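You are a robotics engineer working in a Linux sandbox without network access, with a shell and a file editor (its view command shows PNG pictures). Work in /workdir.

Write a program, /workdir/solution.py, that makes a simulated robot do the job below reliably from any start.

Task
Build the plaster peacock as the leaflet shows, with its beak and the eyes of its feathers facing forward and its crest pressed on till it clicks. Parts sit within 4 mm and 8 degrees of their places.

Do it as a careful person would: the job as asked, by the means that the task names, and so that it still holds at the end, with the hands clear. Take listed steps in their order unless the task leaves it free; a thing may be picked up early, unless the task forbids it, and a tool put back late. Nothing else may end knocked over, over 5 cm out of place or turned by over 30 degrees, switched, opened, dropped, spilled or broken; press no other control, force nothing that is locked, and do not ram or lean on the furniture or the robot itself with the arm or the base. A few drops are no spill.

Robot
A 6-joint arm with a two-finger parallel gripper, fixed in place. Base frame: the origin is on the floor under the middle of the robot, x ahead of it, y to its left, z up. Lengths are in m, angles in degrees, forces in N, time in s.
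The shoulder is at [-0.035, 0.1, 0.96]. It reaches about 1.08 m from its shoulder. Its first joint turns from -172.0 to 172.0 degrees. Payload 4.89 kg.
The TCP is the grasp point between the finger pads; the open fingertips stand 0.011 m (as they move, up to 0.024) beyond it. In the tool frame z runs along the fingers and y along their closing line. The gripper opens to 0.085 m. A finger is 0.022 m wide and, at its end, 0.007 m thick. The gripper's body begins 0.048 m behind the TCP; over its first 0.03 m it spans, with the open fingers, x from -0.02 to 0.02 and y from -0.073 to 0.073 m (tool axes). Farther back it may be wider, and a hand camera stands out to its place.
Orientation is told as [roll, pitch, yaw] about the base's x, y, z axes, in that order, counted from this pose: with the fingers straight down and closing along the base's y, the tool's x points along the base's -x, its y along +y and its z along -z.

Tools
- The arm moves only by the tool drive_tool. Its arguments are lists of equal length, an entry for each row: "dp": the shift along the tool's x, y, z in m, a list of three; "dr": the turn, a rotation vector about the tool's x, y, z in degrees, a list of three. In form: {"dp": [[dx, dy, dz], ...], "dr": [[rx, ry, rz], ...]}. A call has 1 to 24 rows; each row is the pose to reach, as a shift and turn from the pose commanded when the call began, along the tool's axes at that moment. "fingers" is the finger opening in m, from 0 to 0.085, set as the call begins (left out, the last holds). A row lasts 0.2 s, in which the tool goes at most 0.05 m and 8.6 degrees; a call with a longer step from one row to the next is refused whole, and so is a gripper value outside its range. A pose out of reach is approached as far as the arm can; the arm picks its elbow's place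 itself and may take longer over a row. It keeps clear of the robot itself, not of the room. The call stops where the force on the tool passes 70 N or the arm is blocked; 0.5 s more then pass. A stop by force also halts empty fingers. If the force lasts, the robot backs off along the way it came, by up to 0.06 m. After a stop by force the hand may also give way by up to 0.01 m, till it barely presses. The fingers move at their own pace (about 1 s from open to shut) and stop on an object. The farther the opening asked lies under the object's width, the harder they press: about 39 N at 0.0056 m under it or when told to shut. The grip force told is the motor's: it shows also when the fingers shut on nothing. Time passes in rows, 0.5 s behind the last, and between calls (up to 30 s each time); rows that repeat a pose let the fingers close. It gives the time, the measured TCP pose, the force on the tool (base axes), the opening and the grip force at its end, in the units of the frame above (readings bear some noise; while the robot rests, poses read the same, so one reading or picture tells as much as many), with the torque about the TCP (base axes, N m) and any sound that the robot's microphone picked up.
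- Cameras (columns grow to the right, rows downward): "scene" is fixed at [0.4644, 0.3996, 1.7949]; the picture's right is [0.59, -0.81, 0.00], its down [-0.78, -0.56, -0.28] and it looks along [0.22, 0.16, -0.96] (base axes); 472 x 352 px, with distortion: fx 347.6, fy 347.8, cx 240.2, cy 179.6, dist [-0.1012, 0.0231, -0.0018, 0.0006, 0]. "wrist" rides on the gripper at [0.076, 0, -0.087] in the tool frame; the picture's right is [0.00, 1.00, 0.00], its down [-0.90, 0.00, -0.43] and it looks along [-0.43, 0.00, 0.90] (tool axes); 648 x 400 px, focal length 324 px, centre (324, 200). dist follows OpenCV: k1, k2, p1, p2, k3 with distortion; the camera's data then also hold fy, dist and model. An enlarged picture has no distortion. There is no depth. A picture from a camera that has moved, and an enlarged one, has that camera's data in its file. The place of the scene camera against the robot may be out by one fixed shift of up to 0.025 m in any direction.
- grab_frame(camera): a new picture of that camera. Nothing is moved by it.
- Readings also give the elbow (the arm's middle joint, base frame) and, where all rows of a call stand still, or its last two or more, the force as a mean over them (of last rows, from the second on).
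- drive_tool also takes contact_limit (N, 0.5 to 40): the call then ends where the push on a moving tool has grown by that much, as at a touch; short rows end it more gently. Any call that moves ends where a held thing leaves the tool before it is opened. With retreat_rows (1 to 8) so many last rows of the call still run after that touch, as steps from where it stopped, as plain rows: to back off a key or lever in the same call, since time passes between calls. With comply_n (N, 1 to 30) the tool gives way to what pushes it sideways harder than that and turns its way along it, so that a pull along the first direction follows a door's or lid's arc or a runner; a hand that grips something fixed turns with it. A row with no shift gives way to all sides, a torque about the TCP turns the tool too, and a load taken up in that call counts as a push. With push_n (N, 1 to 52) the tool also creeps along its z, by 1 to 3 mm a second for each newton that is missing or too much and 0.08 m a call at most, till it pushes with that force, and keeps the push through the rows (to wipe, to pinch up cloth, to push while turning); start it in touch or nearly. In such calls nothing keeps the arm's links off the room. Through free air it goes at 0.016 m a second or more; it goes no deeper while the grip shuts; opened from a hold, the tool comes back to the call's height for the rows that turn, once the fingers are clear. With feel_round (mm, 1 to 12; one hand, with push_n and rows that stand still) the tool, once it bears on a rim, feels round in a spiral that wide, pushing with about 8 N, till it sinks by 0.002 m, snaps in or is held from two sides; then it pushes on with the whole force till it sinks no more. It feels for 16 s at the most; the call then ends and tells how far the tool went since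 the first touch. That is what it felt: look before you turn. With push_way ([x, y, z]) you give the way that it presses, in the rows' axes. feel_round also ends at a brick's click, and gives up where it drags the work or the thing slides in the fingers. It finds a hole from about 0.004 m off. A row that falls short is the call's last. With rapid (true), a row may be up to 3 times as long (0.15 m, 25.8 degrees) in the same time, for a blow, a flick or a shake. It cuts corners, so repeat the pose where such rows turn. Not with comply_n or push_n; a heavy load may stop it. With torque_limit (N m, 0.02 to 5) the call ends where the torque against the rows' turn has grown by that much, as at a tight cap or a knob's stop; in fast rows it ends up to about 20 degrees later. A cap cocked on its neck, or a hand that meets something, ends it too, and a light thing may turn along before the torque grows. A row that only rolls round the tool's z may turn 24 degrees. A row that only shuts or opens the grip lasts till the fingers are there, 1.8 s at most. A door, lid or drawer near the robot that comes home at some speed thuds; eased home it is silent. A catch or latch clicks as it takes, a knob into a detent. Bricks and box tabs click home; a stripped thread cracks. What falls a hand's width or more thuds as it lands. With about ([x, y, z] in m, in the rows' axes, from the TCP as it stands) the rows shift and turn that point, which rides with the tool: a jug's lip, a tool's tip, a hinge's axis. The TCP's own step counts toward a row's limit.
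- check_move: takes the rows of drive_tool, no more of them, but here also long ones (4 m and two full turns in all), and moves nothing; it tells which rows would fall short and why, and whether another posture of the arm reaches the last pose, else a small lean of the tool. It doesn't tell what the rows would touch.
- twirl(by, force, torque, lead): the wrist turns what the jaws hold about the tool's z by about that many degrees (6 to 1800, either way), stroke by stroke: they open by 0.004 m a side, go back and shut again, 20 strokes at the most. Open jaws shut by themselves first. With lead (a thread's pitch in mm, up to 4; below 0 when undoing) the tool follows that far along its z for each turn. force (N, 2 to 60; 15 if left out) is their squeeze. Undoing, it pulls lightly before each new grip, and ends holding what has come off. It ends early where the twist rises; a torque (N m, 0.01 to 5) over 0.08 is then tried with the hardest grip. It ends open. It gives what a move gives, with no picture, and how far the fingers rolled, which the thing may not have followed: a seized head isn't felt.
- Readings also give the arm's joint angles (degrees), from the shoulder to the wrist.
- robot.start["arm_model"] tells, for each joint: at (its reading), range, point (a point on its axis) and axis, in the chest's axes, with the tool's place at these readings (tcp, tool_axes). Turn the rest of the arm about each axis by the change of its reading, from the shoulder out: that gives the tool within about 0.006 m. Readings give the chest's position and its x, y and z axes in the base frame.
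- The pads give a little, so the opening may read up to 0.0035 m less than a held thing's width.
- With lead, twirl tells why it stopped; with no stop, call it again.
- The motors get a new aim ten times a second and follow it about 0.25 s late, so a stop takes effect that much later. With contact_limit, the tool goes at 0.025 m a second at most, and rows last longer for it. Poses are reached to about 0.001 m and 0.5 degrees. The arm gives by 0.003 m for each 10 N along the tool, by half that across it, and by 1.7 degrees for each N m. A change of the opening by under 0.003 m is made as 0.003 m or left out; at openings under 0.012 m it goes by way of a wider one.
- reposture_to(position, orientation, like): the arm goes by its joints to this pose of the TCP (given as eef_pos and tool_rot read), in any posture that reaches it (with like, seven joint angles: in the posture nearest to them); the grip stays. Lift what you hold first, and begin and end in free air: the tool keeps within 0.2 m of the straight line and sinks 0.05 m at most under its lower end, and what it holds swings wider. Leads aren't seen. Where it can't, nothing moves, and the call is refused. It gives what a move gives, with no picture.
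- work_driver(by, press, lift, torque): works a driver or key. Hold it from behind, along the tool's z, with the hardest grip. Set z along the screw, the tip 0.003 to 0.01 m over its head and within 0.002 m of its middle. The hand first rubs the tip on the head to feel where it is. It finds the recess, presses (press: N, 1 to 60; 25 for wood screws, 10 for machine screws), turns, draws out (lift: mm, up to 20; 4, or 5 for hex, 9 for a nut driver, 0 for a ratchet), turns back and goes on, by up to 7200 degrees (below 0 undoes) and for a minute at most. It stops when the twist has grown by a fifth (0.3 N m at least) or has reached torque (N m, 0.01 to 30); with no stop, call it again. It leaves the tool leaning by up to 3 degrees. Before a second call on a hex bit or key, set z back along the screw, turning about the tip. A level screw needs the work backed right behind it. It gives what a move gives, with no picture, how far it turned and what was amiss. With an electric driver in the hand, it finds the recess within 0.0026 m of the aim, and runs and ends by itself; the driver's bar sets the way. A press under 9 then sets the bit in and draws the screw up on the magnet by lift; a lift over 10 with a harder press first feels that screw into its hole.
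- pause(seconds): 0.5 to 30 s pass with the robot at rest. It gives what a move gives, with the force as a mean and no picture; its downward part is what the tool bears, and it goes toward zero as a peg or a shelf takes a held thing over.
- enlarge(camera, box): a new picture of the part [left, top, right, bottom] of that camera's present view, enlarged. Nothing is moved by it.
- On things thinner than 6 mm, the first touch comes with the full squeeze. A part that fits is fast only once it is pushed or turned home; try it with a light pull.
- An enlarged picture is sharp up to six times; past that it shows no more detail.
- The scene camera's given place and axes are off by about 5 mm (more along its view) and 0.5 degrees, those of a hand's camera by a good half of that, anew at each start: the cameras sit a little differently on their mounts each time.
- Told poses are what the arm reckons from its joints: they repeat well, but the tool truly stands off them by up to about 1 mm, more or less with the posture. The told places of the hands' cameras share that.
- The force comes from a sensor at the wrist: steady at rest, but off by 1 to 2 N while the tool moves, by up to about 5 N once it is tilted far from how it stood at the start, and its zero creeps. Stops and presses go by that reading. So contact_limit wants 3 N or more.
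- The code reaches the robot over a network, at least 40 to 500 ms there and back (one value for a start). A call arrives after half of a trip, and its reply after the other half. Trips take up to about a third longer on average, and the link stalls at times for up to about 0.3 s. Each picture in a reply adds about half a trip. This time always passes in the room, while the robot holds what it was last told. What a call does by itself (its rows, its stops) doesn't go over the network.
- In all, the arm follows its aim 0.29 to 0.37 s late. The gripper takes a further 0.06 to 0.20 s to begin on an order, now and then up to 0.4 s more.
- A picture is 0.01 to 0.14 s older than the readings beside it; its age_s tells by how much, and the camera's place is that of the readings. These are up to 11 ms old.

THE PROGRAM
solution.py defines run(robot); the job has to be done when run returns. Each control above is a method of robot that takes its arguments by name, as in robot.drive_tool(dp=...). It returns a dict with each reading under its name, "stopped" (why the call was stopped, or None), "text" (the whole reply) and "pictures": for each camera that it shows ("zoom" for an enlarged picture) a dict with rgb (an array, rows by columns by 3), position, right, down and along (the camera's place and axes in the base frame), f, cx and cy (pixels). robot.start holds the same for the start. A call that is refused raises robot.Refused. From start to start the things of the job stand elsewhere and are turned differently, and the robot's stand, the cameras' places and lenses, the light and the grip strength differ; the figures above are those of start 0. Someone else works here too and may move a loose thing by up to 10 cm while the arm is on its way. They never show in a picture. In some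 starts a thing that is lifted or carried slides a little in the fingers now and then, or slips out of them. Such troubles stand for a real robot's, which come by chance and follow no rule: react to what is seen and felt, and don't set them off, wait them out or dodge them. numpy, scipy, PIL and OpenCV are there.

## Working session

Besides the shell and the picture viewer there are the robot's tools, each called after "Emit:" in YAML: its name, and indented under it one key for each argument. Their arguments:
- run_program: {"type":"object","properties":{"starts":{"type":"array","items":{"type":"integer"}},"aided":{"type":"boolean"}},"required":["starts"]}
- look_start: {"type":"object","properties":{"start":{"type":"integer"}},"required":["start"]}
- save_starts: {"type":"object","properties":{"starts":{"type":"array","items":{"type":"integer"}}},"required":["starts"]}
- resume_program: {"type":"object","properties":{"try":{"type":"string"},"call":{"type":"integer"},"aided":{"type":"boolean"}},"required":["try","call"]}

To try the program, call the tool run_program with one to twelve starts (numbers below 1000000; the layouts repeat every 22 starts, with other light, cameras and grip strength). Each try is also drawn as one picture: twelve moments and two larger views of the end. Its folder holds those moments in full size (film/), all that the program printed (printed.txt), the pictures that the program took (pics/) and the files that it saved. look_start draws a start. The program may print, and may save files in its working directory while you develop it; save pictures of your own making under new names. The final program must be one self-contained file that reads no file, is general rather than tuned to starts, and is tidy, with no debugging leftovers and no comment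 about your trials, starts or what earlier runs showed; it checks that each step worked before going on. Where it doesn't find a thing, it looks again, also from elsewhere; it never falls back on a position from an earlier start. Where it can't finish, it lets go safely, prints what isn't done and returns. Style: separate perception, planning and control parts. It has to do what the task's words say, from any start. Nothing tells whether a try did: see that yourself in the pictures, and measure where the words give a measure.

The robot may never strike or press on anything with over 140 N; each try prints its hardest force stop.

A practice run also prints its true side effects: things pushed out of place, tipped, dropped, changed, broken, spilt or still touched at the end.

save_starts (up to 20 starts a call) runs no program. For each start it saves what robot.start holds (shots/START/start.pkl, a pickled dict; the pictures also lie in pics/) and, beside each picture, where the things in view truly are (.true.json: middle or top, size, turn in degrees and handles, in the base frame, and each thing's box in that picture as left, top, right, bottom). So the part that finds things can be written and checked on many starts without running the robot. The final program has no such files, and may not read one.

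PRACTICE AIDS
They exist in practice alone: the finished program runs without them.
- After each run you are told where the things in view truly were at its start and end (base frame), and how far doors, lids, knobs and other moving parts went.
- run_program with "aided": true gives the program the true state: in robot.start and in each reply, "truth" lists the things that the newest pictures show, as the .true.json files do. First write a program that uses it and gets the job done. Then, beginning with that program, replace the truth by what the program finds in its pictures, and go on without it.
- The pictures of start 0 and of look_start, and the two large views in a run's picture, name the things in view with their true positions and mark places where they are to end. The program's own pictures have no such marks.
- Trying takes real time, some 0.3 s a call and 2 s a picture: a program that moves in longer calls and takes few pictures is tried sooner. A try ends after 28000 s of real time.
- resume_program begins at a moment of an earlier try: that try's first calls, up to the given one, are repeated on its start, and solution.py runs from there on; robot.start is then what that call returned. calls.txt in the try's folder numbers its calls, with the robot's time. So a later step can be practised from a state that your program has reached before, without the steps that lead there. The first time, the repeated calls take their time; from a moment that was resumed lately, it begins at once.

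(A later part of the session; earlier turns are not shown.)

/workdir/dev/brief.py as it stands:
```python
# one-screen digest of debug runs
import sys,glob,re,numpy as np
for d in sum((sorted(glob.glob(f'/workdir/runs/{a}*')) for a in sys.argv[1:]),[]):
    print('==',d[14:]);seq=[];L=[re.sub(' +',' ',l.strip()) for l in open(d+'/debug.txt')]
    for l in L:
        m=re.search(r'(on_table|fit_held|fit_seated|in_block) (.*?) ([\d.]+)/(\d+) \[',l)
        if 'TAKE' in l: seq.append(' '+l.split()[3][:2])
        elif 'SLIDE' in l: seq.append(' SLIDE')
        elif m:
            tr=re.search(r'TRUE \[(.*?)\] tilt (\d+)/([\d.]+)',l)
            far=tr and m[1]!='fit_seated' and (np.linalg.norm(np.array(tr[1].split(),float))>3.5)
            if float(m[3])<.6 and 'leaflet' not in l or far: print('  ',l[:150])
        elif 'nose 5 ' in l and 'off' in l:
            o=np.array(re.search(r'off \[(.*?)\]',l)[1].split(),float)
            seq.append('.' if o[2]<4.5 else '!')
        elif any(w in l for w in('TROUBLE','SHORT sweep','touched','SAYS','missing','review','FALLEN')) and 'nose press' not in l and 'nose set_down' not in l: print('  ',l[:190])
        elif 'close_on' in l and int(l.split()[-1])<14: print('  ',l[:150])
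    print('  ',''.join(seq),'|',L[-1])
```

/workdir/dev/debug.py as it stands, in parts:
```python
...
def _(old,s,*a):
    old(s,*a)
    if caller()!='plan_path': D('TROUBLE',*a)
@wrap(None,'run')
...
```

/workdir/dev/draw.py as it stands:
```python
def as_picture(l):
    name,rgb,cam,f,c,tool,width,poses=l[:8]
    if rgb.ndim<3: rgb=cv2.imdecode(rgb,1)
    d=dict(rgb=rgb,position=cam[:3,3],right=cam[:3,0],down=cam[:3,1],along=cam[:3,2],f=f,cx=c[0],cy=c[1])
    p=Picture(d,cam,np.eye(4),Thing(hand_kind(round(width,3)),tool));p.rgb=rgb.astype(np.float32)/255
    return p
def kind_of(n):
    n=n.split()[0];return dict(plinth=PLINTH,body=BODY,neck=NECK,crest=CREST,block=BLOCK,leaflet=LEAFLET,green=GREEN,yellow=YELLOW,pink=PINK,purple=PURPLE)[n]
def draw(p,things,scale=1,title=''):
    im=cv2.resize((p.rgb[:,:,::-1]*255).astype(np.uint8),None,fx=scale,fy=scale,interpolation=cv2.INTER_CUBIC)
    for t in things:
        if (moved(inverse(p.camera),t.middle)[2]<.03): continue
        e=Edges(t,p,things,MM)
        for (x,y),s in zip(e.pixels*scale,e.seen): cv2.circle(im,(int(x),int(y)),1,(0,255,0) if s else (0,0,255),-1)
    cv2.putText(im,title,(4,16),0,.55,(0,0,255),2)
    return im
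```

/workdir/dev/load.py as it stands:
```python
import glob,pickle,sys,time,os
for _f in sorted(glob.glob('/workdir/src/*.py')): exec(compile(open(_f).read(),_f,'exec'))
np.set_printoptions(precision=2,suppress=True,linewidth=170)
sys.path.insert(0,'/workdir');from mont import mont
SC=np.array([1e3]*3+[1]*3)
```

```bash
cd /workdir && sed -i "s/if caller()!='plan_path': D('TROUBLE',\*a)/if a[0] not in ('a pose is out of reach','no free path'): D('TROUBLE',*a)/" dev/debug.py && sed -i "s/ and 'nose set_down' not in l:/ and 'nose set_down' not in l and 'out of reach' not in l and 'missing []' not in l and 'SHORT' not in l:/; s/float))>3.5)/float))>7)/" dev/brief.py && python dev/brief.py 035_start239 035_start240 035_start241 035_start245 | grep -v "SAYS \['heard: thud\|has slipped" | cut -c1-165; cat dev/show2.py
```

```text
== 035_start239
   324 c106 review green feather [ 2. -0.2 -0.1 0.1 -0.2 -0.2] TRUE [-0.5 -0.4 -0.6] tilt 0/0.2
   437 c145 TROUBLE (test) DROP yellow feather [469.2 552.8 860.5] up 0.90
   523 c180 #[68, 69, 70] FALLEN yellow feather 0.94 from [419. 503.2 775.8] at [433.8 528.1 744.1] yaw -4 up [0. 1. 0.] TRUE [ 0.2 -0.1 0.1] tilt 90/89.9
   604 c208 TROUBLE (test) DROP yellow feather [256.8 686.7 852.1] up 0.01
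   757 c269 review yellow feather [ 0.5 0.6 0.3 5.7 -0.1 -0.4] TRUE [-0.3 0.2 -0.6] tilt 5/5.7
   810 c284 TROUBLE (test) DROP yellow feather [481.8 449.9 939. ] up 0.77
   905 c319 #[123, 124, 125] FALLEN yellow feather 0.95 from [499.8 497.7 775.8] at [486.7 450.1 858.6] yaw -176 up [-0.6 -0. 0.8] TRUE [ 0.1 0.1 -0.7] tilt 39/38.6
   1105 c378 review yellow feather [-1. 2.1 0.1 -0.8 0.8 1. ] TRUE [ 0.2 -1. -1. ] tilt 3/1.1
   1597 c535 TROUBLE (test) DROP neck [396.1 427.9 855.2] up 1.00
   1933 c642 TROUBLE (test) DROP crest [738.6 522.6 825. ] up 1.00
   2106 c704 #[245] fit_seated neck 0.11/37 [-0.1 -0.3 -0.5 0.2 -0.2 -1.6] TRUE [-1.5 2.6 0.4] tilt 0/3.1
   2106 c704 TROUBLE the neck is not where it was
   2189 c727 #[255] fit_seated neck 0.12/32 [-0.2 -1.1 -0.9 -1.5 -0.2 -0.5] TRUE [-1.3 2.5 1.6] tilt 0/1.9
   2189 c727 TROUBLE the neck is not where it was
   2256 c745 TROUBLE there is no way to put the crest down
   2365 c770 #[271] on_table crest 0.26/141 [ 4.7 -0.7 -0.2 0.1 0. 0. ] TRUE [ 0.1 -1.6 -3.8] tilt 0/19.8
   2365 c770 TROUBLE the crest is not where it was
   2525 c827 SAYS ['heard: snap']
    SLIDE gr. gr. gr. ye SLIDE ye ye. ye ye. ye. ye. pi. pi. pu. bo. ne ne ne ne. cr cr cr cr cr. | 2553 c835 END
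== 035_start240
   298 c95 TROUBLE (test) DROP green feather [486.5 742.4 929.1] up 1.00
   400 c135 #[56, 57, 58] FALLEN green feather 0.98 from [459. 709.1 775.8] at [465.6 720.6 765.9] yaw -4 up [-0. 1. -0.] TRUE [0.4 0.1 0.6] tilt 90/90.3
   566 c184 review green feather [ 0.7 0.9 0.3 -0.1 -0.1 -0.4] TRUE [-0.2 -0.3 -0.9] tilt 0/0.2
   595 c195 TROUBLE (test) DROP green feather [595.4 666.8 848.6] up 0.89
   770 c258 TROUBLE (test) DROP green feather [801. 333.5 888.8] up 0.02
   870 c296 #[120, 121, 122] FALLEN green feather 0.96 from [791.7 356.3 775.8] at [821.6 349.3 754.4] yaw -133 up [-0.8 0.5 0.2] TRUE [ 0.3 1.5 -0. ] tilt 81/80.9
   871 c296 TROUBLE there is no way to take the green feather
   972 c330 #[141, 142, 143] FALLEN green feather 0.96 from [792.2 355.2 775.8] at [821.6 349.1 754.4] yaw -134 up [-0.8 0.6 0.2] TRUE [0.2 1.4 0.1] tilt 81/80.5
   973 c330 TROUBLE there is no way to take the green feather
   1075 c365 #[163, 164, 165] FALLEN green feather 0.96 from [792.3 355.6 775.8] at [821.8 349.4 753.7] yaw -134 up [-0.8 0.6 0.2] TRUE [-0.2 2. 0.2] tilt 81/80.6
   1076 c365 TROUBLE there is no way to take the green feather
   1168 c401 #[186, 187, 188] FALLEN green feather 0.97 from [792.3 356. 775.8] at [821.7 349.4 753.7] yaw -134 up [-0.8 0.5 0.2] TRUE [-0.2 2. 0.1] tilt 81/80.8
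   1168 c401 TROUBLE there is no way to take the green feather
    SLIDE gr. gr gr gr. gr gr gr gr gr gr gr | 1174 c402 END
== 035_start241
   345 c103 TROUBLE (test) DROP green feather [568.4 649.7 871. ] up 0.99
   438 c139 #[53, 54, 55] FALLEN green feather 0.91 from [537.5 554.7 775.5] at [567.3 578.4 744.2] yaw 146 up [ 0. -1. 0.] TRUE [ 0.6 0.2 -0.3] tilt 90/90.0
   641 c202 review green feather [ 0.3 -1.7 0.5 -12.2 0.1 0.2] TRUE [0.2 0.1 0.6] tilt 12/12.1
   708 c227 review green feather [-0.6 3.2 0.3 -0.8 0.6 0.8] TRUE [ 0.1 -1.7 -0.6] tilt 2/1.1
   891 c274 TROUBLE (test) DROP yellow feather [333.5 641.1 873.5] up 0.83
   996 c309 #[109, 110, 111] FALLEN yellow feather 0.93 from [268.2 613.3 775.5] at [289.6 624.1 760.3] yaw 97 up [ 0. -1. -0.3] TRUE [-0.1 0.1 0.6] tilt 106/105.6
   1084 c334 review yellow feather [ 0.2 -0.1 0.4 -0.1 0. -0.3] TRUE [-0.1 0.8 -0.7] tilt 0/0.1
   1143 c351 TROUBLE (test) DROP yellow feather [440.1 618. 931. ] up 0.87
   1234 c387 #[140, 141, 142] FALLEN yellow feather 0.41 from [365.2 638.8 775.5] at [346.1 660.8 743. ] yaw -137 up [-0.1 -0.9 0.5] TRUE [-19.4 7.6 55.8] tilt 90/61
   1259 c394 #[143, 144, 145] FALLEN yellow feather 0.86 from [357.3 643.7 775.5] at [393.8 633.5 766.5] yaw 84 up [ 0. -1. -0.] TRUE [ 0.5 0.5 -0.1] tilt 90/90.7
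   1470 c427 TROUBLE there is no way to take the yellow feather
   1552 c457 #[170, 171, 172] FALLEN yellow feather 0.87 from [347.9 643.2 775.5] at [394.1 633.8 766.3] yaw 85 up [ 0. -1. 0.] TRUE [0.2 0.3 0.1] tilt 90/89.1
   1640 c457 TROUBLE there is no way to take the yellow feather
   1739 c486 #[187, 188, 189] FALLEN yellow feather 0.49 from [347.3 641.9 775.5] at [407. 637.9 756.8] yaw 158 up [ 1. -0. -0.3] TRUE [11.7 -8.3 7.9] tilt 90/105.3
   1769 c496 #[192, 193, 194] FALLEN yellow feather 0.87 from [376.8 635.4 775.5] at [393.7 633.6 766.3] yaw 84 up [-0. -1. -0.] TRUE [ 0.5 0.3 -0.3] tilt 90/90.3
   1849 c496 TROUBLE there is no way to take the yellow feather
   1936 c525 #[209, 210, 211] FALLEN yellow feather 0.00 from [348.3 642.6 775.5] at [376.4 661.1 727.1] yaw 164 up [ 0.3 -0.2 0.9] TRUE [-9.7 8.9 48.8] tilt 90/24.7
   1966 c535 #[214, 215, 216] FALLEN yellow feather 0.89 from [378.4 635.2 775.5] at [393.7 633.7 765.6] yaw 84 up [-0. -1. 0.] TRUE [ 0.3 -0.5 -0.2] tilt 90/89.7
   2057 c535 TROUBLE there is no way to take the yellow feather
    SLIDE gr. gr SLIDE gr gr. gr. gr. ye ye. ye ye. ye ye ye ye | 2080 c536 END
== 035_start245
   160 c48 TROUBLE (test) DROP green feather [391.2 782.9 916.7] up 0.99
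   251 c83 #[44, 45, 46] FALLEN green feather 0.93 from [419.2 752.7 775. ] at [444.3 776.4 744.5] yaw -55 up [ 0. -1. -0.] TRUE [ 0.2 0.5 -0.5] tilt 90/90.4
   458 c139 review green feather [-0.9 0.6 0.2 4. -0.4 0.6] TRUE [0. 0.3 0.1] tilt 5/4.1
   500 c151 TROUBLE (test) DROP green feather [581.1 541.2 874.1] up 0.50
   595 c185 #[85, 86, 87] FALLEN green feather 0.96 from [560. 510.1 775. ] at [568.7 524.8 757.2] yaw 41 up [-0. 1. -0.2] TRUE [ 0.3 0.8 -0.1] tilt 103/103.6
   620 c192 nose close_on 5 touched; short by [ -0.3 0.6 -12.6 0.2 0.1 -0. ] F [ 0.2 0.5 -0.2]
   624 c194 TROUBLE the fingers got no proper hold of the green feather
   624 c194 close_on green feather cost 4.50 tool [ -0. 21.6 98.6 -76.6 76.6 64.3] w 63.2/40.7 sq 0
   713 c227 #[110, 111, 112] FALLEN green feather 0.95 from [559.7 510.1 775. ] at [569.1 524.8 757. ] yaw 41 up [-0. 1. -0.2] TRUE [ 0. 0.9 -0.5] tilt 103/103.1
   760 c240 TROUBLE (test) DROP green feather [694.5 334.2 821.7] up 0.01
   936 c296 review green feather [-0.2 0.4 0.3 0. 0. -1.2] TRUE [ 0.2 0.7 -0. ] tilt 0/0.1
   1648 c506 TROUBLE (test) DROP body [445.2 506.4 803.7] up 1.00
   1739 c536 #[217, 218, 219] FALLEN body 0.90 from [452.9 461.3 750.2] at [446.6 456.6 763.6] yaw 90 up [-0.9 0. -0.4] TRUE [-0.2 0.4 -0.5] tilt 114/113.0
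   1831 c558 #[227] on_table body 0.37/175 [ 0.4 2.7 10.4 2.3 -0.3 -0.1] TRUE [1.4 1.2 0.2] tilt 114/86.8
   1831 c558 TROUBLE the body is not where it was
   1917 c586 #[240, 241, 242] FALLEN body 0.93 from [680.6 283.9 750.2] at [673. 287.4 763.2] yaw 171 up [-0.9 0. -0.4] TRUE [-0.7 0.6 -0.3] tilt 114/113.6
   2073 c633 SAYS ['stopped in row 6: the held thing left the tool; the commanded pose is now the measured one']
   2281 c698 TROUBLE (test) DROP neck [482.3 533.6 860.1] up 1.00
   2594 c781 TROUBLE (test) DROP crest [470.2 554. 892.4] up 1.00
   2685 c812 #[317, 318, 319] FALLEN crest 0.90 from [470.8 548.2 744.8] at [453.8 542.2 770.2] yaw -58 up [-0.4 0.9 0.2] TRUE [-0.5 -0.2 -0.7] tilt 81/79.2
   2695 c812 TROUBLE there is no way to take the crest
   2773 c838 #[332, 333, 334] FALLEN crest 0.89 from [471.9 548.3 744.8] at [453.7 542.2 770.1] yaw 121 up [ 0.4 -0.9 0.2] TRUE [ 0.5 0.2 -0.7] tilt 81/78.0
   2782 c838 TROUBLE there is no way to take the crest
   2861 c863 #[346, 347, 348] FALLEN crest 0.90 from [471.1 548.7 744.8] at [453.8 542. 770.2] yaw -91 up [-1. 0.2 0.2] TRUE [-0.1 -0.7 -0.7] tilt 81/80.5
   2870 c863 TROUBLE there is no way to take the crest
   2947 c888 #[360, 361, 362] FALLEN crest 0.91 from [471.3 548.2 744.8] at [453.8 542.2 770.4] yaw 128 up [-0.2 -1. 0.2] TRUE [ 0.6 0.2 -0.7] tilt 81/81.0
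   2956 c888 TROUBLE there is no way to take the crest
    gr gr gr. gr gr gr gr. gr. gr. ye! ye! pi. pi! pu. bo bo bo bo bo bo bo!. ne ne ne. cr cr cr cr cr | 2968 c889 END
exec(open('/workdir/dev/load.py').read());exec(open('/workdir/dev/draw.py').read())
ims=[]
for a in sys.argv[1:]:
    d,ii=a.split(':');log=pickle.load(open(glob.glob(f'runs/{d}*/log.pkl')[0] if '_' not in d else f'runs/{d}/log.pkl','rb'))
    for i in ii.split(','):
        raw=i.endswith('r');i=int(i.rstrip('r'))
        ims.append(draw(as_picture(log[i]),[] if raw else [Thing(kind_of(n),p) for n,p in log[i][7]],1,f'{d} {i} {log[i][0]}'))
cv2.imwrite('m0.png',mont(ims,3 if len(ims)!=4 else 2))
```

```bash
cd /workdir && cat src/c3_find.py
```

```text
# ============================================================================
# Perception: finding things in pictures
# ============================================================================

Blob = namedtuple("Blob", "pixel area")


def silhouettes(picture, things, paints=None):
    """Where the things should show, with a narrow border; with `paints` only these pieces and the printed leaflet."""
    mask = np.zeros(picture.size[::-1], np.uint8)
    for thing in picture.with_hand(things):
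        border = min(int(6 * MM * picture.pixels_per_metre(thing.middle)) + 2, 24)
        for piece in thing.kind.pieces:
            points = moved(thing.pose, piece.points)
            ahead = moved(inverse(picture.camera), points)[:, 2].mean() > 0.01
            if ahead and (paints is None or piece.paint in paints or thing.kind is LEAFLET):
                outline = cv2.convexHull(picture.project(points).astype(np.int32))
                cv2.fillConvexPoly(mask, outline, 1)
                cv2.polylines(mask, [outline], True, 1, border)
    return mask > 0


def strange_blobs(picture, paint, things):
    """Patches of a paint that none of the things accounts for, the largest first."""
    mask = (picture.mask(paint) & ~silhouettes(picture, things, HUES)).astype(np.uint8)
    mask = cv2.morphologyEx(mask, cv2.MORPH_OPEN, np.ones((2, 2), np.uint8), anchor=(0, 0))
    _, _, stats, centres = cv2.connectedComponentsWithStats(mask)
    blobs = [Blob(centre + 1.5, area) for centre, area in zip(centres[1:], stats[1:, cv2.CC_STAT_AREA]) if area > 11]
    return sorted(blobs, key=lambda blob: -blob.area)


def sightings(picture, kind, world):
    """Points over the table where a patch of paint could be a thing of this kind, the likeliest first."""
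    found = []
    for blob in strange_blobs(picture, kind.paint, world.things):
        point = picture.on_level(blob.pixel, world.level + kind.painted_centre[2] / 2)
        share = blob.area / picture.pixels_per_metre(point) ** 2 / kind.painted_area
        if 0.2 < share < 4 and world.table.look_up(world.table.outline, point) and picture.shows(blob.pixel, 8):
            found.append((abs(math.log(share)), point))
    return [point for _, point in sorted(found, key=lambda pair: pair[0])]


class Patch:
    """A coarse grid of pixels round a point, for comparing guesses at a thing with what the picture shows."""

    def __init__(self, picture, kind, point, others):
        self.picture, self.kind = picture, kind
        middle, half = picture.project(point), 1.25 * kind.radius * picture.pixels_per_metre(point)
        grid = np.linspace(-half, half, 44)
        pixels = middle + np.stack(np.meshgrid(grid, grid), -1).reshape(-1, 2)
        pixels = pixels[picture.shows(pixels)]
        self.pixels, self.depths = pixels, picture.first_hits(pixels, picture.with_hand(others))[0]
        hsv = cv2.cvtColor(picture.colours(pixels[None]), cv2.COLOR_RGB2HSV)[0]
        self.seen = {piece.paint: shows_paint(piece.paint, hsv) for piece in kind.pieces}
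        cells, free = tuple(pixels.astype(int).T[::-1]), ~silhouettes(picture, others, HUES)
        painted = np.any([picture.mask(paint) for paint in self.seen if paint in HUES], axis=0)
        painted = cv2.morphologyEx(painted.astype(np.uint8), cv2.MORPH_CLOSE, np.ones((5, 5), np.uint8))
        labels = cv2.connectedComponents(painted * free)[1][cells] * picture.mask(kind.paint)[cells]
        votes = np.bincount(labels, (labels > 0) / (np.sum((pixels - middle) ** 2, axis=1) / half ** 2 + 0.03), 2)
        self.free, self.own = free[cells], labels == max(votes.argmax(), 1)

    def paints(self, pose):
        depths, _, paints = self.picture.first_hits(self.pixels, [Thing(self.kind, pose)])
        return np.where(depths < self.depths, paints, "")

    def centres(self, pose):
        """The middles of the paint as the thing at this pose would show it and as the picture has it, or None."""
        drawn = (self.paints(pose) == self.kind.paint) & self.free
        return [self.pixels[mask].mean(0) for mask in (drawn, self.own)] if drawn.any() and self.own.any() else None

    def centred(self, pose):
        """The pose shifted on its level till its paint lies where the picture has it."""
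        centres = self.centres(pose)
        if not centres:
            return pose
        here, there = self.picture.on_level(np.array(centres), moved(pose, self.kind.painted_centre)[2])
        return rigid(position=there - here) @ pose

    def counts(self, pose):
        """In how many pixels the thing at this pose shows as the picture has it, and of how many."""
        paints = self.paints(pose)
        plain = (paints != "") & (paints != self.kind.paint) & ~self.seen[self.kind.paint]
        exact = np.any([(paints == paint) & seen for paint, seen in self.seen.items()], axis=0)
        return exact.sum() + 0.6 * (plain & ~exact).sum(), ((paints != "") | self.own).sum()


Guess = namedtuple("Guess", "agreement match thing method")


class Search:
    """Tries guesses at a thing that shows round a point in one or more pictures."""

    def __init__(self, kind, pictures, point, others):
        self.kind, self.pictures, self.others, self.tried = kind, pictures, others, []
        self.patches = [Patch(picture, kind, point, others) for picture in pictures]

    def agreement(self, pose):
        good, count = np.sum([patch.counts(pose) for patch in self.patches], axis=0)
        return good / max(count, 1)

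    def centred(self, pose):
        """The pose shifted in space till its paint lies where all pictures have it."""
        middle, sights = moved(pose, self.kind.painted_centre), []
        for patch in self.patches:
            if centres := patch.centres(pose):
                sights.append((patch.picture, patch.picture.project(middle) + centres[1] - centres[0]))
        return rigid(position=meeting_point(sights, middle) - middle) @ pose

    def likeliest(self, poses, count):
        """The poses that agree best, each unlike the others."""
        chosen = []
        for pose in sorted(poses, key=self.agreement, reverse=True):
            if len(chosen) < count and all(gap(pose, other)[1] > 40 for other in chosen):
                chosen.append(pose)
        return chosen

    def climb(self, pose):
        """Turns a pose by ever smaller steps toward the best agreement."""
        middle = rigid(position=self.kind.painted_centre)
        for angle, axis in itertools.product((14, 9, 5), "xyz"):
            turned = [self.centred(pose @ middle @ turn(axis, side * angle) @ inverse(middle)) for side in (-1, 1)]
            pose = max([pose] + turned, key=self.agreement)
        return pose

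    def refine(self, pose, method, doubt=0.0):
        thing = Thing(self.kind, pose)
        match = method(thing, self.pictures, self.others)
        self.tried.append(Guess(self.agreement(thing.pose) - doubt, match, thing, method))

    def best(self):
        most = max(20, *(guess.match.expected for guess in self.tried))
        return max(self.tried, key=lambda guess: guess.agreement + guess.match.evidence / most / 3)

    def verdict(self):
        """The best guess and its score from 0 to 1; a feather that is only seen edge-on may face either way."""
        agreement, match, thing, _ = self.best()
        facing = max(abs(unit(picture.camera[:3, 3] - thing.middle) @ thing.pose[:3, 1]) for picture in self.pictures)
        return thing, 0.0 if self.kind.name == "feather" and facing < 0.2 else (agreement + match.share) / 2


def meeting_point(sights, guess):
    """Where the rays of pixels, each given with its picture, come nearest to each other; the guess fills gaps."""
    weights, total = 0.002 * np.eye(3), 0.002 * guess
    for picture, pixel in sights:
        ray = picture.rays(pixel)
        across = np.eye(3) - np.outer(ray, ray)
        weights, total = weights + across, total + across @ picture.camera[:3, 3]
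    return np.linalg.solve(weights, total)


def on_table(thing, pictures, others, reaches=(6 * MM, 3 * MM, 1.5 * MM, 1 * MM), spread=8 * MM):
    """Fits a thing that rests on something level."""
    upright = thing.kind.turned and abs(thing.pose[2, 2]) > 0.9
    spreads = (spread, spread, 0.4 * MM, 0.3, 0.3, 0.01 if upright else min(8, 70 * spread / thing.kind.radius))
    return fit(thing, pictures, others, spreads, reaches, rigid(position=thing.middle))


def in_block(feather, pictures, others):
    """Fits a feather in a drying block, whose sockets are wide enough for it to lean."""
    spread = (0.7 * MM, 0.7 * MM, 0.4 * MM, 3, 3, 3)
    return fit(feather, pictures, others, spread, pivot=feather.pose @ shift(z=BLOCK_DEPTH / 2))


def in_space(thing, pictures, others):
    """Fits a thing that may lie in any way."""
    spread = (5 * MM, 5 * MM, 5 * MM, 10, 10, 0.01 if thing.kind.turned else 15)
    return fit(thing, pictures, others, spread, np.array([6, 3, 1.5, 1]) * MM, thing.pose @ shift(*thing.kind.centre))


def resting_poses(patch, point, level):
    """Guesses at a thing that rests at a level and shows round a point."""
    kind, picture = patch.kind, patch.picture
    for rest in kind.rests[:1] if kind is PLINTH else kind.rests:
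        for yaw in range(0, 15 if kind.turned and abs(rest[2, 2]) > 0.9 else 360, 15):
            pose = standing(0, 0, level, yaw) @ rest
            centre = moved(pose, kind.painted_centre)
            yield patch.centred(rigid(position=picture.on_level(picture.project(point), centre[2]) - centre) @ pose)


def leaning_poses(patch, point, others):
    """Guesses at a feather that leans in one of the blocks and shows round a point."""
    kind, picture, waist = patch.kind, patch.picture, shift(z=BLOCK_DEPTH / 2)
    for seat in block_seats(others if kind.name == "feather" else []):
        middle = moved(seat.pose, kind.painted_centre)
        if math.dist(*picture.project([middle, point])) < 35 * MM * picture.pixels_per_metre(middle):
            for across, along in itertools.product((-8, 0, 8), repeat=2):
                if across or along:
                    yield seat.pose @ waist @ turn("x", across) @ turn("y", along) @ inverse(waist)


def recognise(kind, picture, point, level, others):
    """The thing of this kind that shows round a point, resting at a level or in a block, and its score."""
    search = Search(kind, [picture], point, others)
    for pose in search.likeliest(resting_poses(search.patches[0], point, level), 5):
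        search.refine(pose, on_table)
    for pose in search.likeliest(leaning_poses(search.patches[0], point, others), 2):
        search.refine(pose, in_block, 0.03)
    _, _, thing, method = search.best()
    reverse = kind.laid(thing.pose @ turn("z", 180), moved(thing.pose, kind.points)[:, 2].min())
    search.refine(reverse, method, 0.03 * (method is in_block))
    return search.verdict()


def recognise_fallen(kind, pictures, point, others):
    """The thing of this kind that shows near a point in several pictures, however it lies, and its score."""
    for _ in range(3):
        patches = [Patch(picture, kind, point, others) for picture in pictures]
        point = meeting_point([(patch.picture, patch.pixels[patch.own].mean(0))
                               for patch in patches if patch.own.any()], point)
    search, middle = Search(kind, pictures, point, others), rigid(position=kind.painted_centre)
    turns = [(turn("z", yaw) @ rest)[:3, :3] for rest in kind.rests for yaw in range(0, 360, 20)]
    turns += list(Rotation.random(100 if kind.turned else 500, random_state=0).as_matrix())
    for pose in search.likeliest([search.centred(rigid(axes, point) @ inverse(middle)) for axes in turns], 6):
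        search.refine(search.climb(pose), in_space)
    best = search.best().thing.pose
    for axis in "xyz":
        search.refine(search.centred(best @ middle @ turn(axis, 180) @ inverse(middle)), in_space)
    return search.verdict()


def find_plinth(pictures):
    """The plinth, from pictures taken at several places; None if it is in fewer than two of them."""
    marks = [(blob, picture) for picture in pictures for blob in strange_blobs(picture, PLINTH.paint, [])[:3]]
    pairs = sorted(itertools.combinations(marks, 2), key=lambda pair: -min(blob.area for blob, _ in pair))
    for (blob, picture), (other_blob, other) in pairs:
        if other is picture:
            continue
        rays = np.c_[picture.rays(blob.pixel), -other.rays(other_blob.pixel)]
        base = other.camera[:3, 3] - picture.camera[:3, 3]
        depths = np.linalg.lstsq(rays, base, rcond=None)[0]
        share = blob.area * (depths[0] / picture.f) ** 2 / PLINTH.painted_area
        if np.linalg.norm(rays @ depths - base) > 20 * MM or depths.min() < 0.1 or not 0.25 < share < 3:
            continue
        point = picture.camera[:3, 3] + rays[:, 0] * depths[0]
        plinth, _ = recognise(PLINTH, picture, point, point[2] - PLINTH.painted_centre[2], [])
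        spread = (20 * MM, 20 * MM, 20 * MM, 0.01, 0.01, 8)
        fit(plinth, pictures, [], spread, np.array([16, 12, 8, 5, 3]) * MM)
        if Search(PLINTH, [picture], point, []).agreement(plinth.pose) > 0.6:
            return plinth
    return None


def map_table(world, pictures):
    """Learns the table's colour round the plinth and marks where its top is; returns each picture's bare pixels."""
    table = world.table
    places = np.dstack([table.places(), np.full(table.usable.shape, world.level)])
    around = abs(np.linalg.norm(places - world.one_of(PLINTH).pose[:3, 3], axis=-1) - 0.17) < 0.04
    seen, bare, masks = np.zeros_like(around), np.zeros_like(around), []
    for picture in pictures:
        pixels = picture.project(places)
        cells = tuple(np.clip(pixels, 0, picture.size - 1).astype(int).transpose(2, 0, 1)[::-1])
        visible = picture.shows(pixels) & ~silhouettes(picture, world.things)[cells]
        hsv = cv2.cvtColor(picture.rgb, cv2.COLOR_RGB2HSV)
        samples = hsv[cells][visible & around]
        if len(samples) > 200:
            hue, saturation, _ = np.median(samples[samples[:, 1] >= np.median(samples[:, 1])], axis=0)
        masks.append((abs(hsv[..., 0] - hue) < 16) & (hsv[..., 1] > 0.62 * saturation))
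        seen, bare = seen | visible, bare | (visible & masks[-1][cells])
    speck = np.ones((4, 4), np.uint8)
    _, labels = cv2.connectedComponents(cv2.morphologyEx(bare.astype(np.uint8), cv2.MORPH_OPEN, speck))
    top = np.isin(labels, labels[around & (labels > 0)])
    outline = np.zeros(top.shape, np.uint8)
    cv2.fillConvexPoly(outline, cv2.convexHull(np.argwhere(top)[:, ::-1].astype(np.int32)), 1)
    table.outline = outline > 0
    table.usable = table.outline & (cv2.morphologyEx((seen & ~bare).astype(np.uint8), cv2.MORPH_OPEN, speck) == 0)
    return masks


def find_leaflet(world, pictures, bare_masks):
    """The leaflet, by the edges of its board against the bare table; None if there are none such."""
    table, corners = world.table, LEAFLET.pieces[0].points
    width, up = corners[:, 0].max(), unit(corners[corners[:, 2].argmax()] * (0, 1, 1))
    rim = [((x, 0, 0), up) for x in np.linspace(-0.95, 0.95, 20) * width]
    rim += [(up * along + (side * width, 0, 0), (-side, 0, 0)) for along in np.linspace(0.02, 0.16, 8) for side in (-1, 1)]
    points, inward = (np.array(column, float) for column in zip(*rim))
    probes = np.stack([points + 13 * MM * inward, points - 13 * MM * inward])
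    edge = cv2.morphologyEx(table.usable.astype(np.uint8), cv2.MORPH_GRADIENT, np.ones((3, 3), np.uint8)) > 0
    edge[1::2] = edge[:, 1::2] = False
    feet = np.c_[table.places()[edge], np.full(edge.sum(), world.level)]
    open_masks = [~silhouettes(picture, world.things) for picture in pictures]
    best, best_pose = 0.0, None
    for yaw in range(0, 360, 3):
        places = feet[table.look_up(table.outline, feet + moved(turn("z", yaw), (0, 0.06, 0)))]
        scores = np.zeros(len(places))
        for picture, bare, clear in zip(pictures, bare_masks, open_masks):
            pixels = picture.project(places[:, None, None] + moved(turn("z", yaw), probes))
            columns, rows = np.moveaxis(np.clip(pixels, 0, picture.size - 1).astype(int), -1, 0)
            valid, is_bare = (picture.shows(pixels) & clear[rows, columns]).all(1), bare[rows, columns]
            scores += (valid & ~is_bare[:, 0] & is_bare[:, 1]).mean(1) - (valid & is_bare[:, 0]).mean(1)
        if scores.max(initial=0) > best:
            best, best_pose = scores.max(), standing(*places[scores.argmax()], yaw)
    if best < 0.6:
        return None
    leaflet = Thing(LEAFLET, best_pose)
    on_table(leaflet, pictures, world.things, np.array([16, 10, 6]) * MM)
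    return leaflet


def seat_in_blocks(world, pictures, held=None):
    """Seats the standing feathers in their drying blocks, which are looked for under them where need be."""
    for feather in [thing for thing in world.without(held) if thing.kind.name == "feather" and thing.pose[2, 2] > 0.9]:
        if world.built_in(feather):
            continue
        if not block_seat(world, feather):
            tried = []
            for socket, yaw in itertools.product(BLOCK_SOCKETS, (0, 90)):
                block = Thing(BLOCK, feather.pose @ turn("z", yaw) @ inverse(socket))
                share = on_table(block, pictures, world.things, np.array([14, 8, 4, 3]) * MM).share
                holds = np.linalg.norm((block.pose @ socket - feather.pose)[:3, 3]) < 10 * MM
                tried.append((share * holds, block))
            share, block = max(tried, key=lambda pair: pair[0])
            if share > 0.55:
                overlapped = [old for old in world.all_of(BLOCK) if gap(old.pose, block.pose)[0] < 0.12]
                world.things = world.without(*overlapped) + [block]
        feather.seat = block_seat(world, feather)
        if feather.seat and lean(feather.pose[:3, 2]) < 1.5:
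            feather.pose = feather.seat.pose


def block_seat(world, feather):
    near = [seat for seat in block_seats(world.things) if gap(seat.pose, feather.pose)[0] < 10 * MM]
    return min(near, key=lambda seat: gap(seat.pose, feather.pose)[1], default=None)


def fit_seated(thing, pictures, others, heights):
    """Fits a thing in its seat, which it may not have reached the bottom of; the likeliest height comes first."""
    home, results = thing.home(), []
    spread = (0.7 * MM, 0.7 * MM, 2 * MM, 2, 2, 0.01 if thing.kind.turned else 2)
    reaches = np.array([4, 2, 1, 0.6] if thing.kind.name == "feather" else [2, 1.2, 0.6]) * MM
    for height in heights:
        thing.pose = home @ shift(z=height)
        match = fit(thing, pictures, others, spread, reaches, home @ shift(z=thing.seat.depth * 0.7))
        results.append((match, thing.pose))
        if match.share > 0.85:
            break
    match, thing.pose = max(results, key=lambda result: result[0].evidence)
    return match


def paint_past_peg(feather, picture, others):
    """How much of a short stretch beyond a feather's peg still shows its paint, as where the peg is really longer."""
    outline = picture.project(moved(feather.pose, feather.kind.points))
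    end, middle = picture.project([feather.pose[:3, 3], feather.middle])
    onward, scale = unit(end - middle), picture.pixels_per_metre(feather.pose[:3, 3])
    pixels = end + np.outer(((outline - end) @ onward).max() + np.linspace(2, 6, 9) * MM * scale, onward)
    strange = picture.first_hits(pixels, picture.with_hand(others))[2] != feather.kind.paint
    hsv = cv2.cvtColor(picture.colours(pixels[None]), cv2.COLOR_RGB2HSV)[0]
    return (shows_paint(feather.kind.paint, hsv) & strange & picture.shows(pixels)).mean()


def fit_held(thing, pivot, picture, others, known=False, firm=False):
    """Fits a thing between the pads, where it may have slid or swung.

    `known` says that it has been measured there before, and `firm` that its depth is known by touch.
    """
    start, results = thing.pose, []
    spread = np.array([2 * MM, 0.5 * MM, (0.2 if firm else 1.5) * MM, 1, 3, 0.01 if thing.kind.turned else 1])
    guesses = itertools.product((0,) if firm else (0, 6, 12, 18), (0, -5, 5, -10, 10, -17, 17, -25, 25))
    guesses = [(0.1 * bool(slide or swing) + slide / 150 + abs(swing) / 100, slide, swing, 1) for slide, swing in guesses]
    for doubt, slide, swing, freedom in sorted(guesses + [(-0.06, 0, 0, 0.25)] * known):
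        thing.pose = pivot @ turn("y", swing) @ shift(z=slide * MM) @ inverse(pivot) @ start
        match = fit(thing, [picture], others, spread * freedom, np.array([6, 3, 1.5, 0.8, 0.6]) * MM, pivot)
        tip = thing.kind.name == "feather" and (match.at_foot >= 2) - 1.6 * paint_past_peg(thing, picture, others)
        results.append((match.share + 0.5 * tip - doubt, match, thing.pose))
        if freedom == 1 and match.share + 0.2 * tip > 0.9:
            break
    _, match, thing.pose = max(results, key=lambda result: result[0])
    return match
```

```bash
cd /workdir && export OMP_NUM_THREADS=1 && grep -A7 "c794 TROUBLE" runs/035_start235/debug.txt | cut -c1-170; sed -n '/c801/,/c820 TROUBLE/p' runs/035_start235/debug.txt | cut -c1-170 | tail -6; python dev/show2.py 035_start235:293r,294r,296 035_start239:245,244 035_start245:227; python - <<'E'
import cv2
im=cv2.imread('/workdir/m0.png');print(im.shape)
E
```

```text
2348 c794 TROUBLE the crest has slipped out of the fingers
2348 c794 STOCK
2364 c801     #[286, 287] on_table plinth 0.86/200 [-0.3 -0.3  0.2  0.   0.  -0.1]  TRUE [ 0.  -0.4  0.3] tilt 0/0.0
2364 c801 TROUBLE a pose is out of reach
2376 c806     #[288, 289] on_table plinth 0.94/291 [ 0.3  0.4  0.4 -0.1 -0.1 -0.1]  TRUE [-0.1 -1.   0.1] tilt 0/0.1
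2376 c806     #[288, 289] fit_seated green feather 0.97/380 [ 0.1 -0.4  1.   0.3 -2.9  1.4]  TRUE [ 1.  -0.1 -1.1] tilt 63/63.0
2376 c806     #[288, 289] fit_seated green feather 0.99/327 [-0.3 -0.5  1.   0.2  2.4 -1.1]  TRUE [ 0.2  0.3 -0.6] tilt 63/62.3
2376 c806     #[288, 289] fit_seated yellow feather 0.97/389 [ 0.3 -0.3  0.9  0.1 -3.   1.7]  TRUE [ 1.   0.3 -0.4] tilt 43/43.1
2395 c814     #[290, 292, 293] on_table block 0.96/343 [-0.3 -0.3  0.7  0.   0.1 -0.1] 
2395 c814     #[290, 292, 293] on_table block 0.97/364 [-0.   0.4  0.3  0.1  0.1  0. ] 
2396 c814   missing [] blocks 2 corr [ 1.6 -1.4 -0.9 -0.3 -0.2 -0. ]
2397 c814 TAKE crest 1 [592.1 455.1 747.4]
2413 c820     #[296] on_table crest 0.22/119 [-2.9  0.8  8.7 -1.4 10.1 -1.3]  TRUE [  2.1  -1.7 -10.3] tilt 81/82.8
2413 c820 TROUBLE the crest is not where it was
(800, 1944, 3)
```

View /workdir/m0.png

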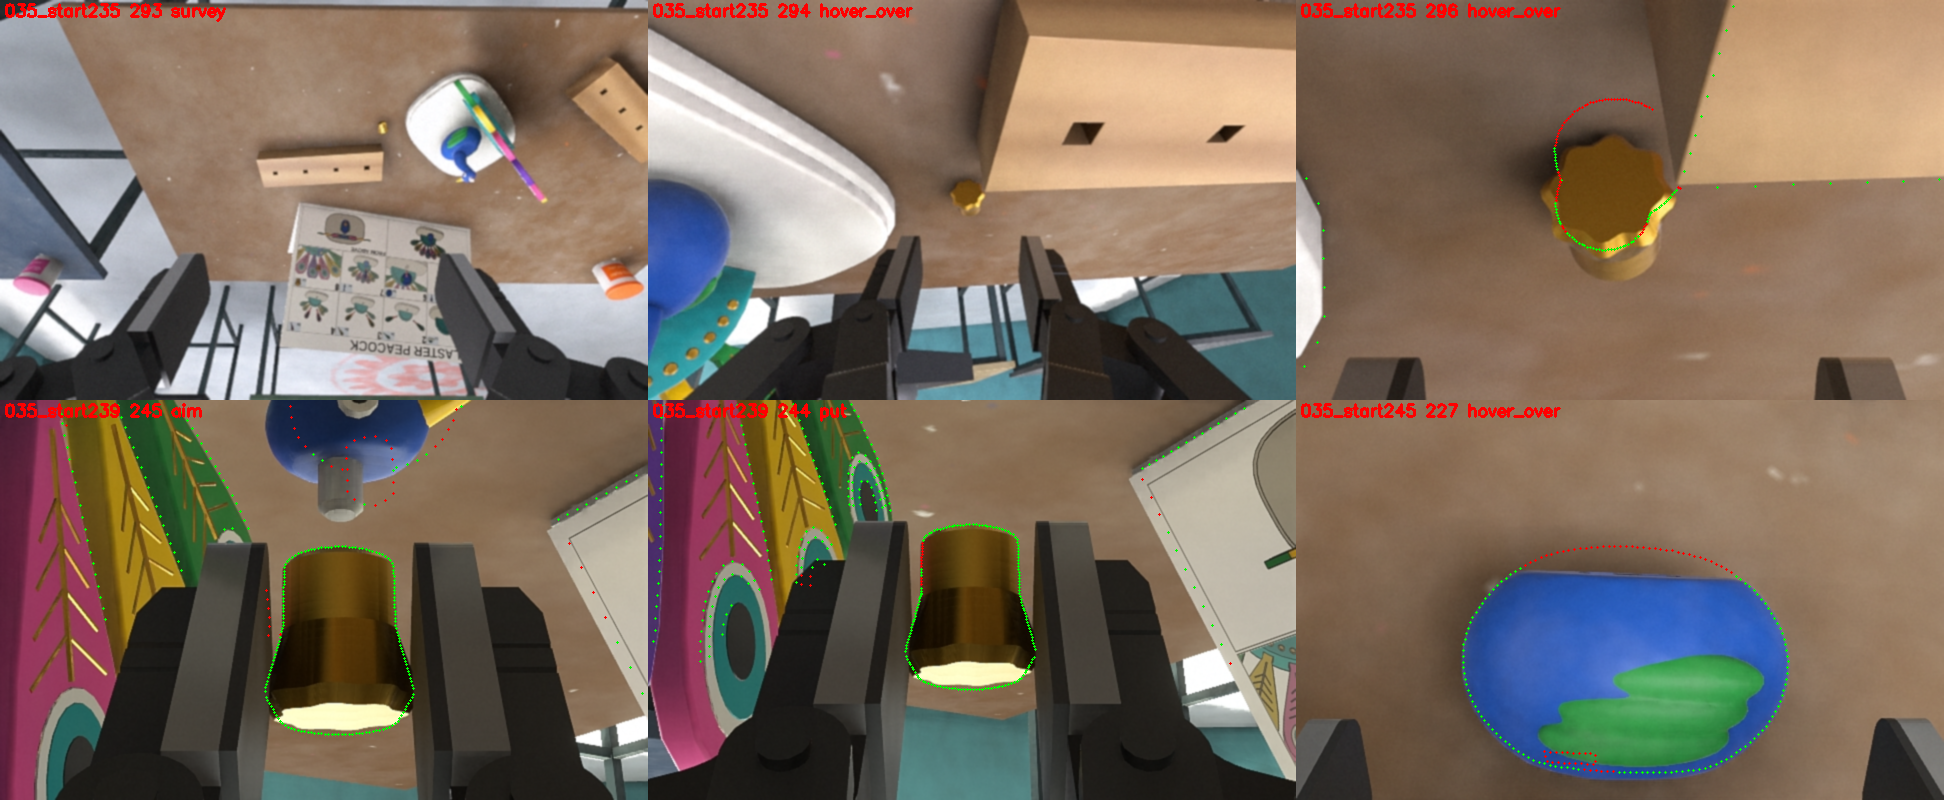

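```bash
cd /workdir && awk '{c=substr($2,2)+0} c>=600 && c<=746' runs/035_start239/debug.txt | grep -v "feather\|out of reach\|block" | sed 's/  */ /g' | cut -c1-150
```

```text
1813 c601 nose set_down 3 touched; short by [ 6.9 1.1 -5.8 0.1 0. 0.1] F [-1.5 -0.1 2.5]
1817 c603 TAKE neck 1 [233. 707.2 784.9]
1829 c609 #[214] on_table neck 0.93/124 [-0.1 0.3 0.1 0.1 0.1 -0.1] TRUE [-0. 0. -1.] tilt 0/0.2
1837 c613 close_on neck cost 0.10 tool [ 0. -1. 88. -0. -0. 90.] w 17.7/17.4 sq 18
1843 c615 #[215] fit_held neck 0.86/124 [-0. 0.2 0.1 -0.3 0.1 0.2] TRUE [-0.1 -0.2 -1.6] tilt 0/0.1
1843 c615 PUT neck 1
1856 c618 #[217] fit_held neck 0.81/121 [-0. -0.1 0. -0.1 -0. -0.1] TRUE [ 0.2 -0.5 -1.5] tilt 1/1.1
1856 c618 #[216] fit_seated body 0.92/37 [-1.2 -0.6 -1.7 -0.6 0.5 0.9] TRUE [1.1 0.1 0.3] tilt 0/1.0
1861 c619 nose 4 False off [-0.3 -0.8 25.1 -0.2 0.1 -0.2] F [ 0.6 -0.1 0.4] sq 18
1864 c620 #[218] fit_held neck 0.76/113 [ 0. -0. -0. -0. -0. 0.] TRUE [ 0.1 -0.3 -2.3] tilt 1/1.2
1864 c620 #[218] fit_seated body 0.84/37 [-0.6 -0.4 -0.8 -0.6 0.3 -0.4] TRUE [ 0.6 -0.1 -0.6] tilt 0/0.9
1869 c621 nose 4 False off [ 0. 0.4 20.5 0.1 -0.1 0.2] F [-0.1 -0.8 0.6] sq 18
1877 c622 nose 5 True off [ 0.1 0.2 0.3 0.1 -0. 0.2] F [ 0.1 -0.6 1.2] sq 19
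1880 c623 nose 7 False off [ 0. 0. 0.2 0.1 -0.1 0.2] F [ 1.3 -0. 6.7] sq 18
1885 c625 SHORT line 8 [-0.2 0.2 3. 0. 0. 0. ] [ 34.9 35.6 74.6 110.4 89.7 -59.3]
1897 c631 #[219, 220] on_table plinth 0.96/271 [-0.1 0.2 -0.5 -0.4 -0.2 -0.1] TRUE [-0.8 -0.4 -0.2] tilt 0/0.4
1897 c631 #[219, 220] fit_seated neck 0.98/132 [ 0.7 1. -0.5 1.5 -0.3 0.6] TRUE [-0.2 -1. 0.3] tilt 0/0.5
1904 c631 TAKE crest 1 [788. 510.2 750.2]
1918 c635 #[222] on_table crest 0.97/143 [ 1.8 1.9 0. -0. -0.1 0. ] TRUE [ 0.3 0.3 -1.2] tilt 0/0.1
1926 c639 close_on crest cost 0.20 tool [ 0.2 7. 34. -0. 0. -90. ] w 18.3/17.6 sq 17
1930 c641 #[223] fit_held crest 0.99/140 [ 0.2 0.7 0.8 -0.4 -0.3 -0. ] TRUE [ 0.5 -0.8 -1.5] tilt 0/1.0
1930 c641 PUT crest 1
1933 c642 TROUBLE (test) DROP crest [738.6 522.6 825. ] up 1.00
1936 c644 TROUBLE the crest has slipped out of the fingers
1936 c644 STOCK
1957 c652 #[224, 225] on_table plinth 0.78/236 [-0.5 -0.3 -0.5 -0.1 -0. 0.1] TRUE [-0.4 0.1 -0.2] tilt 0/0.1
1964 c656 #[226, 227] on_table plinth 0.96/291 [ 0.6 0.1 -0.2 -0.4 -0. -0. ] TRUE [-1. -0.3 -0.5] tilt 0/0.4
1965 c656 #[226, 227] fit_seated body 0.94/114 [-0.6 0.3 -0.5 2.5 2.1 -1.2] TRUE [-0.1 0.3 -0.5] tilt 0/3.0
1965 c656 #[226, 227] fit_seated neck 0.92/130 [ 0.2 0.7 0.1 -2.4 -2.3 1.4] TRUE [-0.4 -0.3 -0.4] tilt 0/0.3
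1976 c660 #229 recognise crest 0.91 at [747.3 518.8 748.6] yaw -120 up 0.13
1987 c664 TAKE crest 0 [747.3 518.8 748.6]
2002 c669 #[233] on_table crest 0.89/143 [-0.4 0. 0.3 -0.3 -2.3 -0.3] TRUE [-0.6 -0.4 -1.1] tilt 81/82.8
2009 c673 close_on crest cost 1.27 tool [ 0.2 20.8 17.9 -46.7 -46.7 -80.9] w 18.9/17.6 sq 17
2016 c675 #[234] fit_held crest 0.77/131 [ -0.1 -2.6 -0.8 -13.2 0.3 -0.4] TRUE [1.2 1.3 0.5] tilt 80/69.9
2016 c675 PUT crest 0
2030 c678 #[236] fit_held crest 0.81/136 [ 0.2 0. -0.4 -0.7 0. -0. ] TRUE [1.3 0.5 0.9] tilt 91/82.5
2041 c680 nose set_down 3 touched; short by [-4.6 0.9 -6.9 -0. 0.3 -0.1] F [-0.1 1.1 0.9]
2047 c682 TAKE crest 1 [774. 374. 748.6]
2061 c688 #[239] on_table crest 0.99/153 [ 3.1 -0.5 0.4 -1.5 -11.3 -1.5] TRUE [-1.1 -0.4 -1. ] tilt 81/82.7
2067 c691 #[241] on_table crest 0.98/159 [-0.3 0.1 -0.2 -0.3 -1.8 -0.2] TRUE [-0.6 -0.5 -0.7] tilt 81/82.7
2073 c695 close_on crest cost 0.77 tool [ 0.2 18.2 24.8 -31.3 31.3 86. ] w 18.0/17.6 sq 18
2079 c697 #[242] fit_held crest 0.78/165 [-0.1 -0.8 0.3 -5.2 0.8 -0.7] TRUE [-0.8 -0.2 -1.1] tilt 81/77.6
2079 c697 PUT crest 1
2100 c702 #[244] fit_held crest 0.88/166 [-0. -0. -0.1 -0.3 -0. 0. ] TRUE [-0.3 0.3 -0.9] tilt 4/0.2
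2100 c702 #[243] fit_seated neck 0.95/107 [ 0.5 1.1 0.1 -1.9 -2.4 -0.5] TRUE [-0.5 -0.3 -0.3] tilt 0/0.4
2105 c703 nose 4 False off [-0.5 -0.2 14.5 -0.2 -0.1 0.2] F [-0.3 1. 0.8] sq 19
2106 c704 #[245] fit_held crest 0.95/165 [-0.1 0.4 0.3 3.7 0.4 -0.2] TRUE [ 0.6 0.4 -0.6] tilt 4/3.7
2106 c704 #[245] fit_seated neck 0.11/37 [-0.1 -0.3 -0.5 0.2 -0.2 -1.6] TRUE [-1.5 2.6 0.4] tilt 0/3.1
2106 c704 TROUBLE the neck is not where it was
2110 c705 nose 12 False off [-0.7 0.2 32.2 3.5 0.3 -0. ] F [-0.6 0.9 -0.1] sq 18
2110 c705 STOCK
2129 c710 #[246, 247] on_table plinth 0.79/197 [-0.5 0.5 -0.4 -0. 0. -0.1] TRUE [-0.6 -0.5 -0.3] tilt 0/0.0
2140 c714 #[248, 249] on_table plinth 0.92/285 [ 1.1 -1. 0.2 -0.2 -0.2 0. ] TRUE [-1.5 0.3 -0.9] tilt 0/0.3
2140 c714 #[248, 249] fit_seated body 0.92/104 [-0.4 1.4 -1.5 3.2 1.5 -1.4] TRUE [-0.5 0.1 0.1] tilt 0/3.3
2141 c714 #[248, 249] fit_seated neck 0.96/149 [ 0.9 0.4 0.6 -3.2 -2. 1.3] TRUE [-1. -0.2 -0.1] tilt 0/0.7
2169 c721 PUT crest 1
2182 c725 #[254] fit_held crest 0.85/165 [ 0.1 0.2 -0.6 -0.6 -0. 0. ] TRUE [ 0.1 0. -0.3] tilt 1/0.1
2182 c725 #[253] fit_seated neck 0.93/111 [ 0.4 0.7 0.7 -3. -2.1 0.3] TRUE [-0.4 -0.4 -0.2] tilt 0/0.8
2188 c726 nose 4 False off [ 0.3 -0.2 14.4 -0.2 -0.1 0.1] F [0.4 1.2 0.9] sq 18
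2189 c727 #[255] fit_held crest 0.89/165 [ 0.1 -0.3 0.2 0. -0.1 0. ] TRUE [-0. 0.3 -0.2] tilt 1/0.5
2189 c727 #[255] fit_seated neck 0.12/32 [-0.2 -1.1 -0.9 -1.5 -0.2 -0.5] TRUE [-1.3 2.5 1.6] tilt 0/1.9
2189 c727 TROUBLE the neck is not where it was
2192 c728 nose 12 False off [ 0.4 -0.3 32.1 -0.2 -0.3 0.2] F [-0. 1. 0.6] sq 18
2192 c728 STOCK
2210 c734 #[256, 257] on_table plinth 0.77/198 [-0.8 0.7 -0.3 0. -0. 0.1] TRUE [-0.8 -0.2 -0.4] tilt 0/0.1
2221 c738 #[258, 259] on_table plinth 0.98/259 [ 0.7 -0.6 -0.2 -0.3 -0.1 -0.1] TRUE [-1.4 0.1 -0.5] tilt 0/0.4
2221 c738 #[258, 259] fit_seated body 0.88/104 [ 0.1 1.4 -1.7 3.6 -0.4 -0.9] TRUE [-0.3 -0. 0.7] tilt 0/3.3
2222 c738 #[258, 259] fit_seated neck 0.95/152 [ 0.3 0.2 0.9 -3.5 0.4 1.2] TRUE [-0.6 -0.2 0.2] tilt 0/0.3
2250 c745 PUT crest 0
2256 c745 TROUBLE there is no way to put the crest down
2256 c745 STOCK
```

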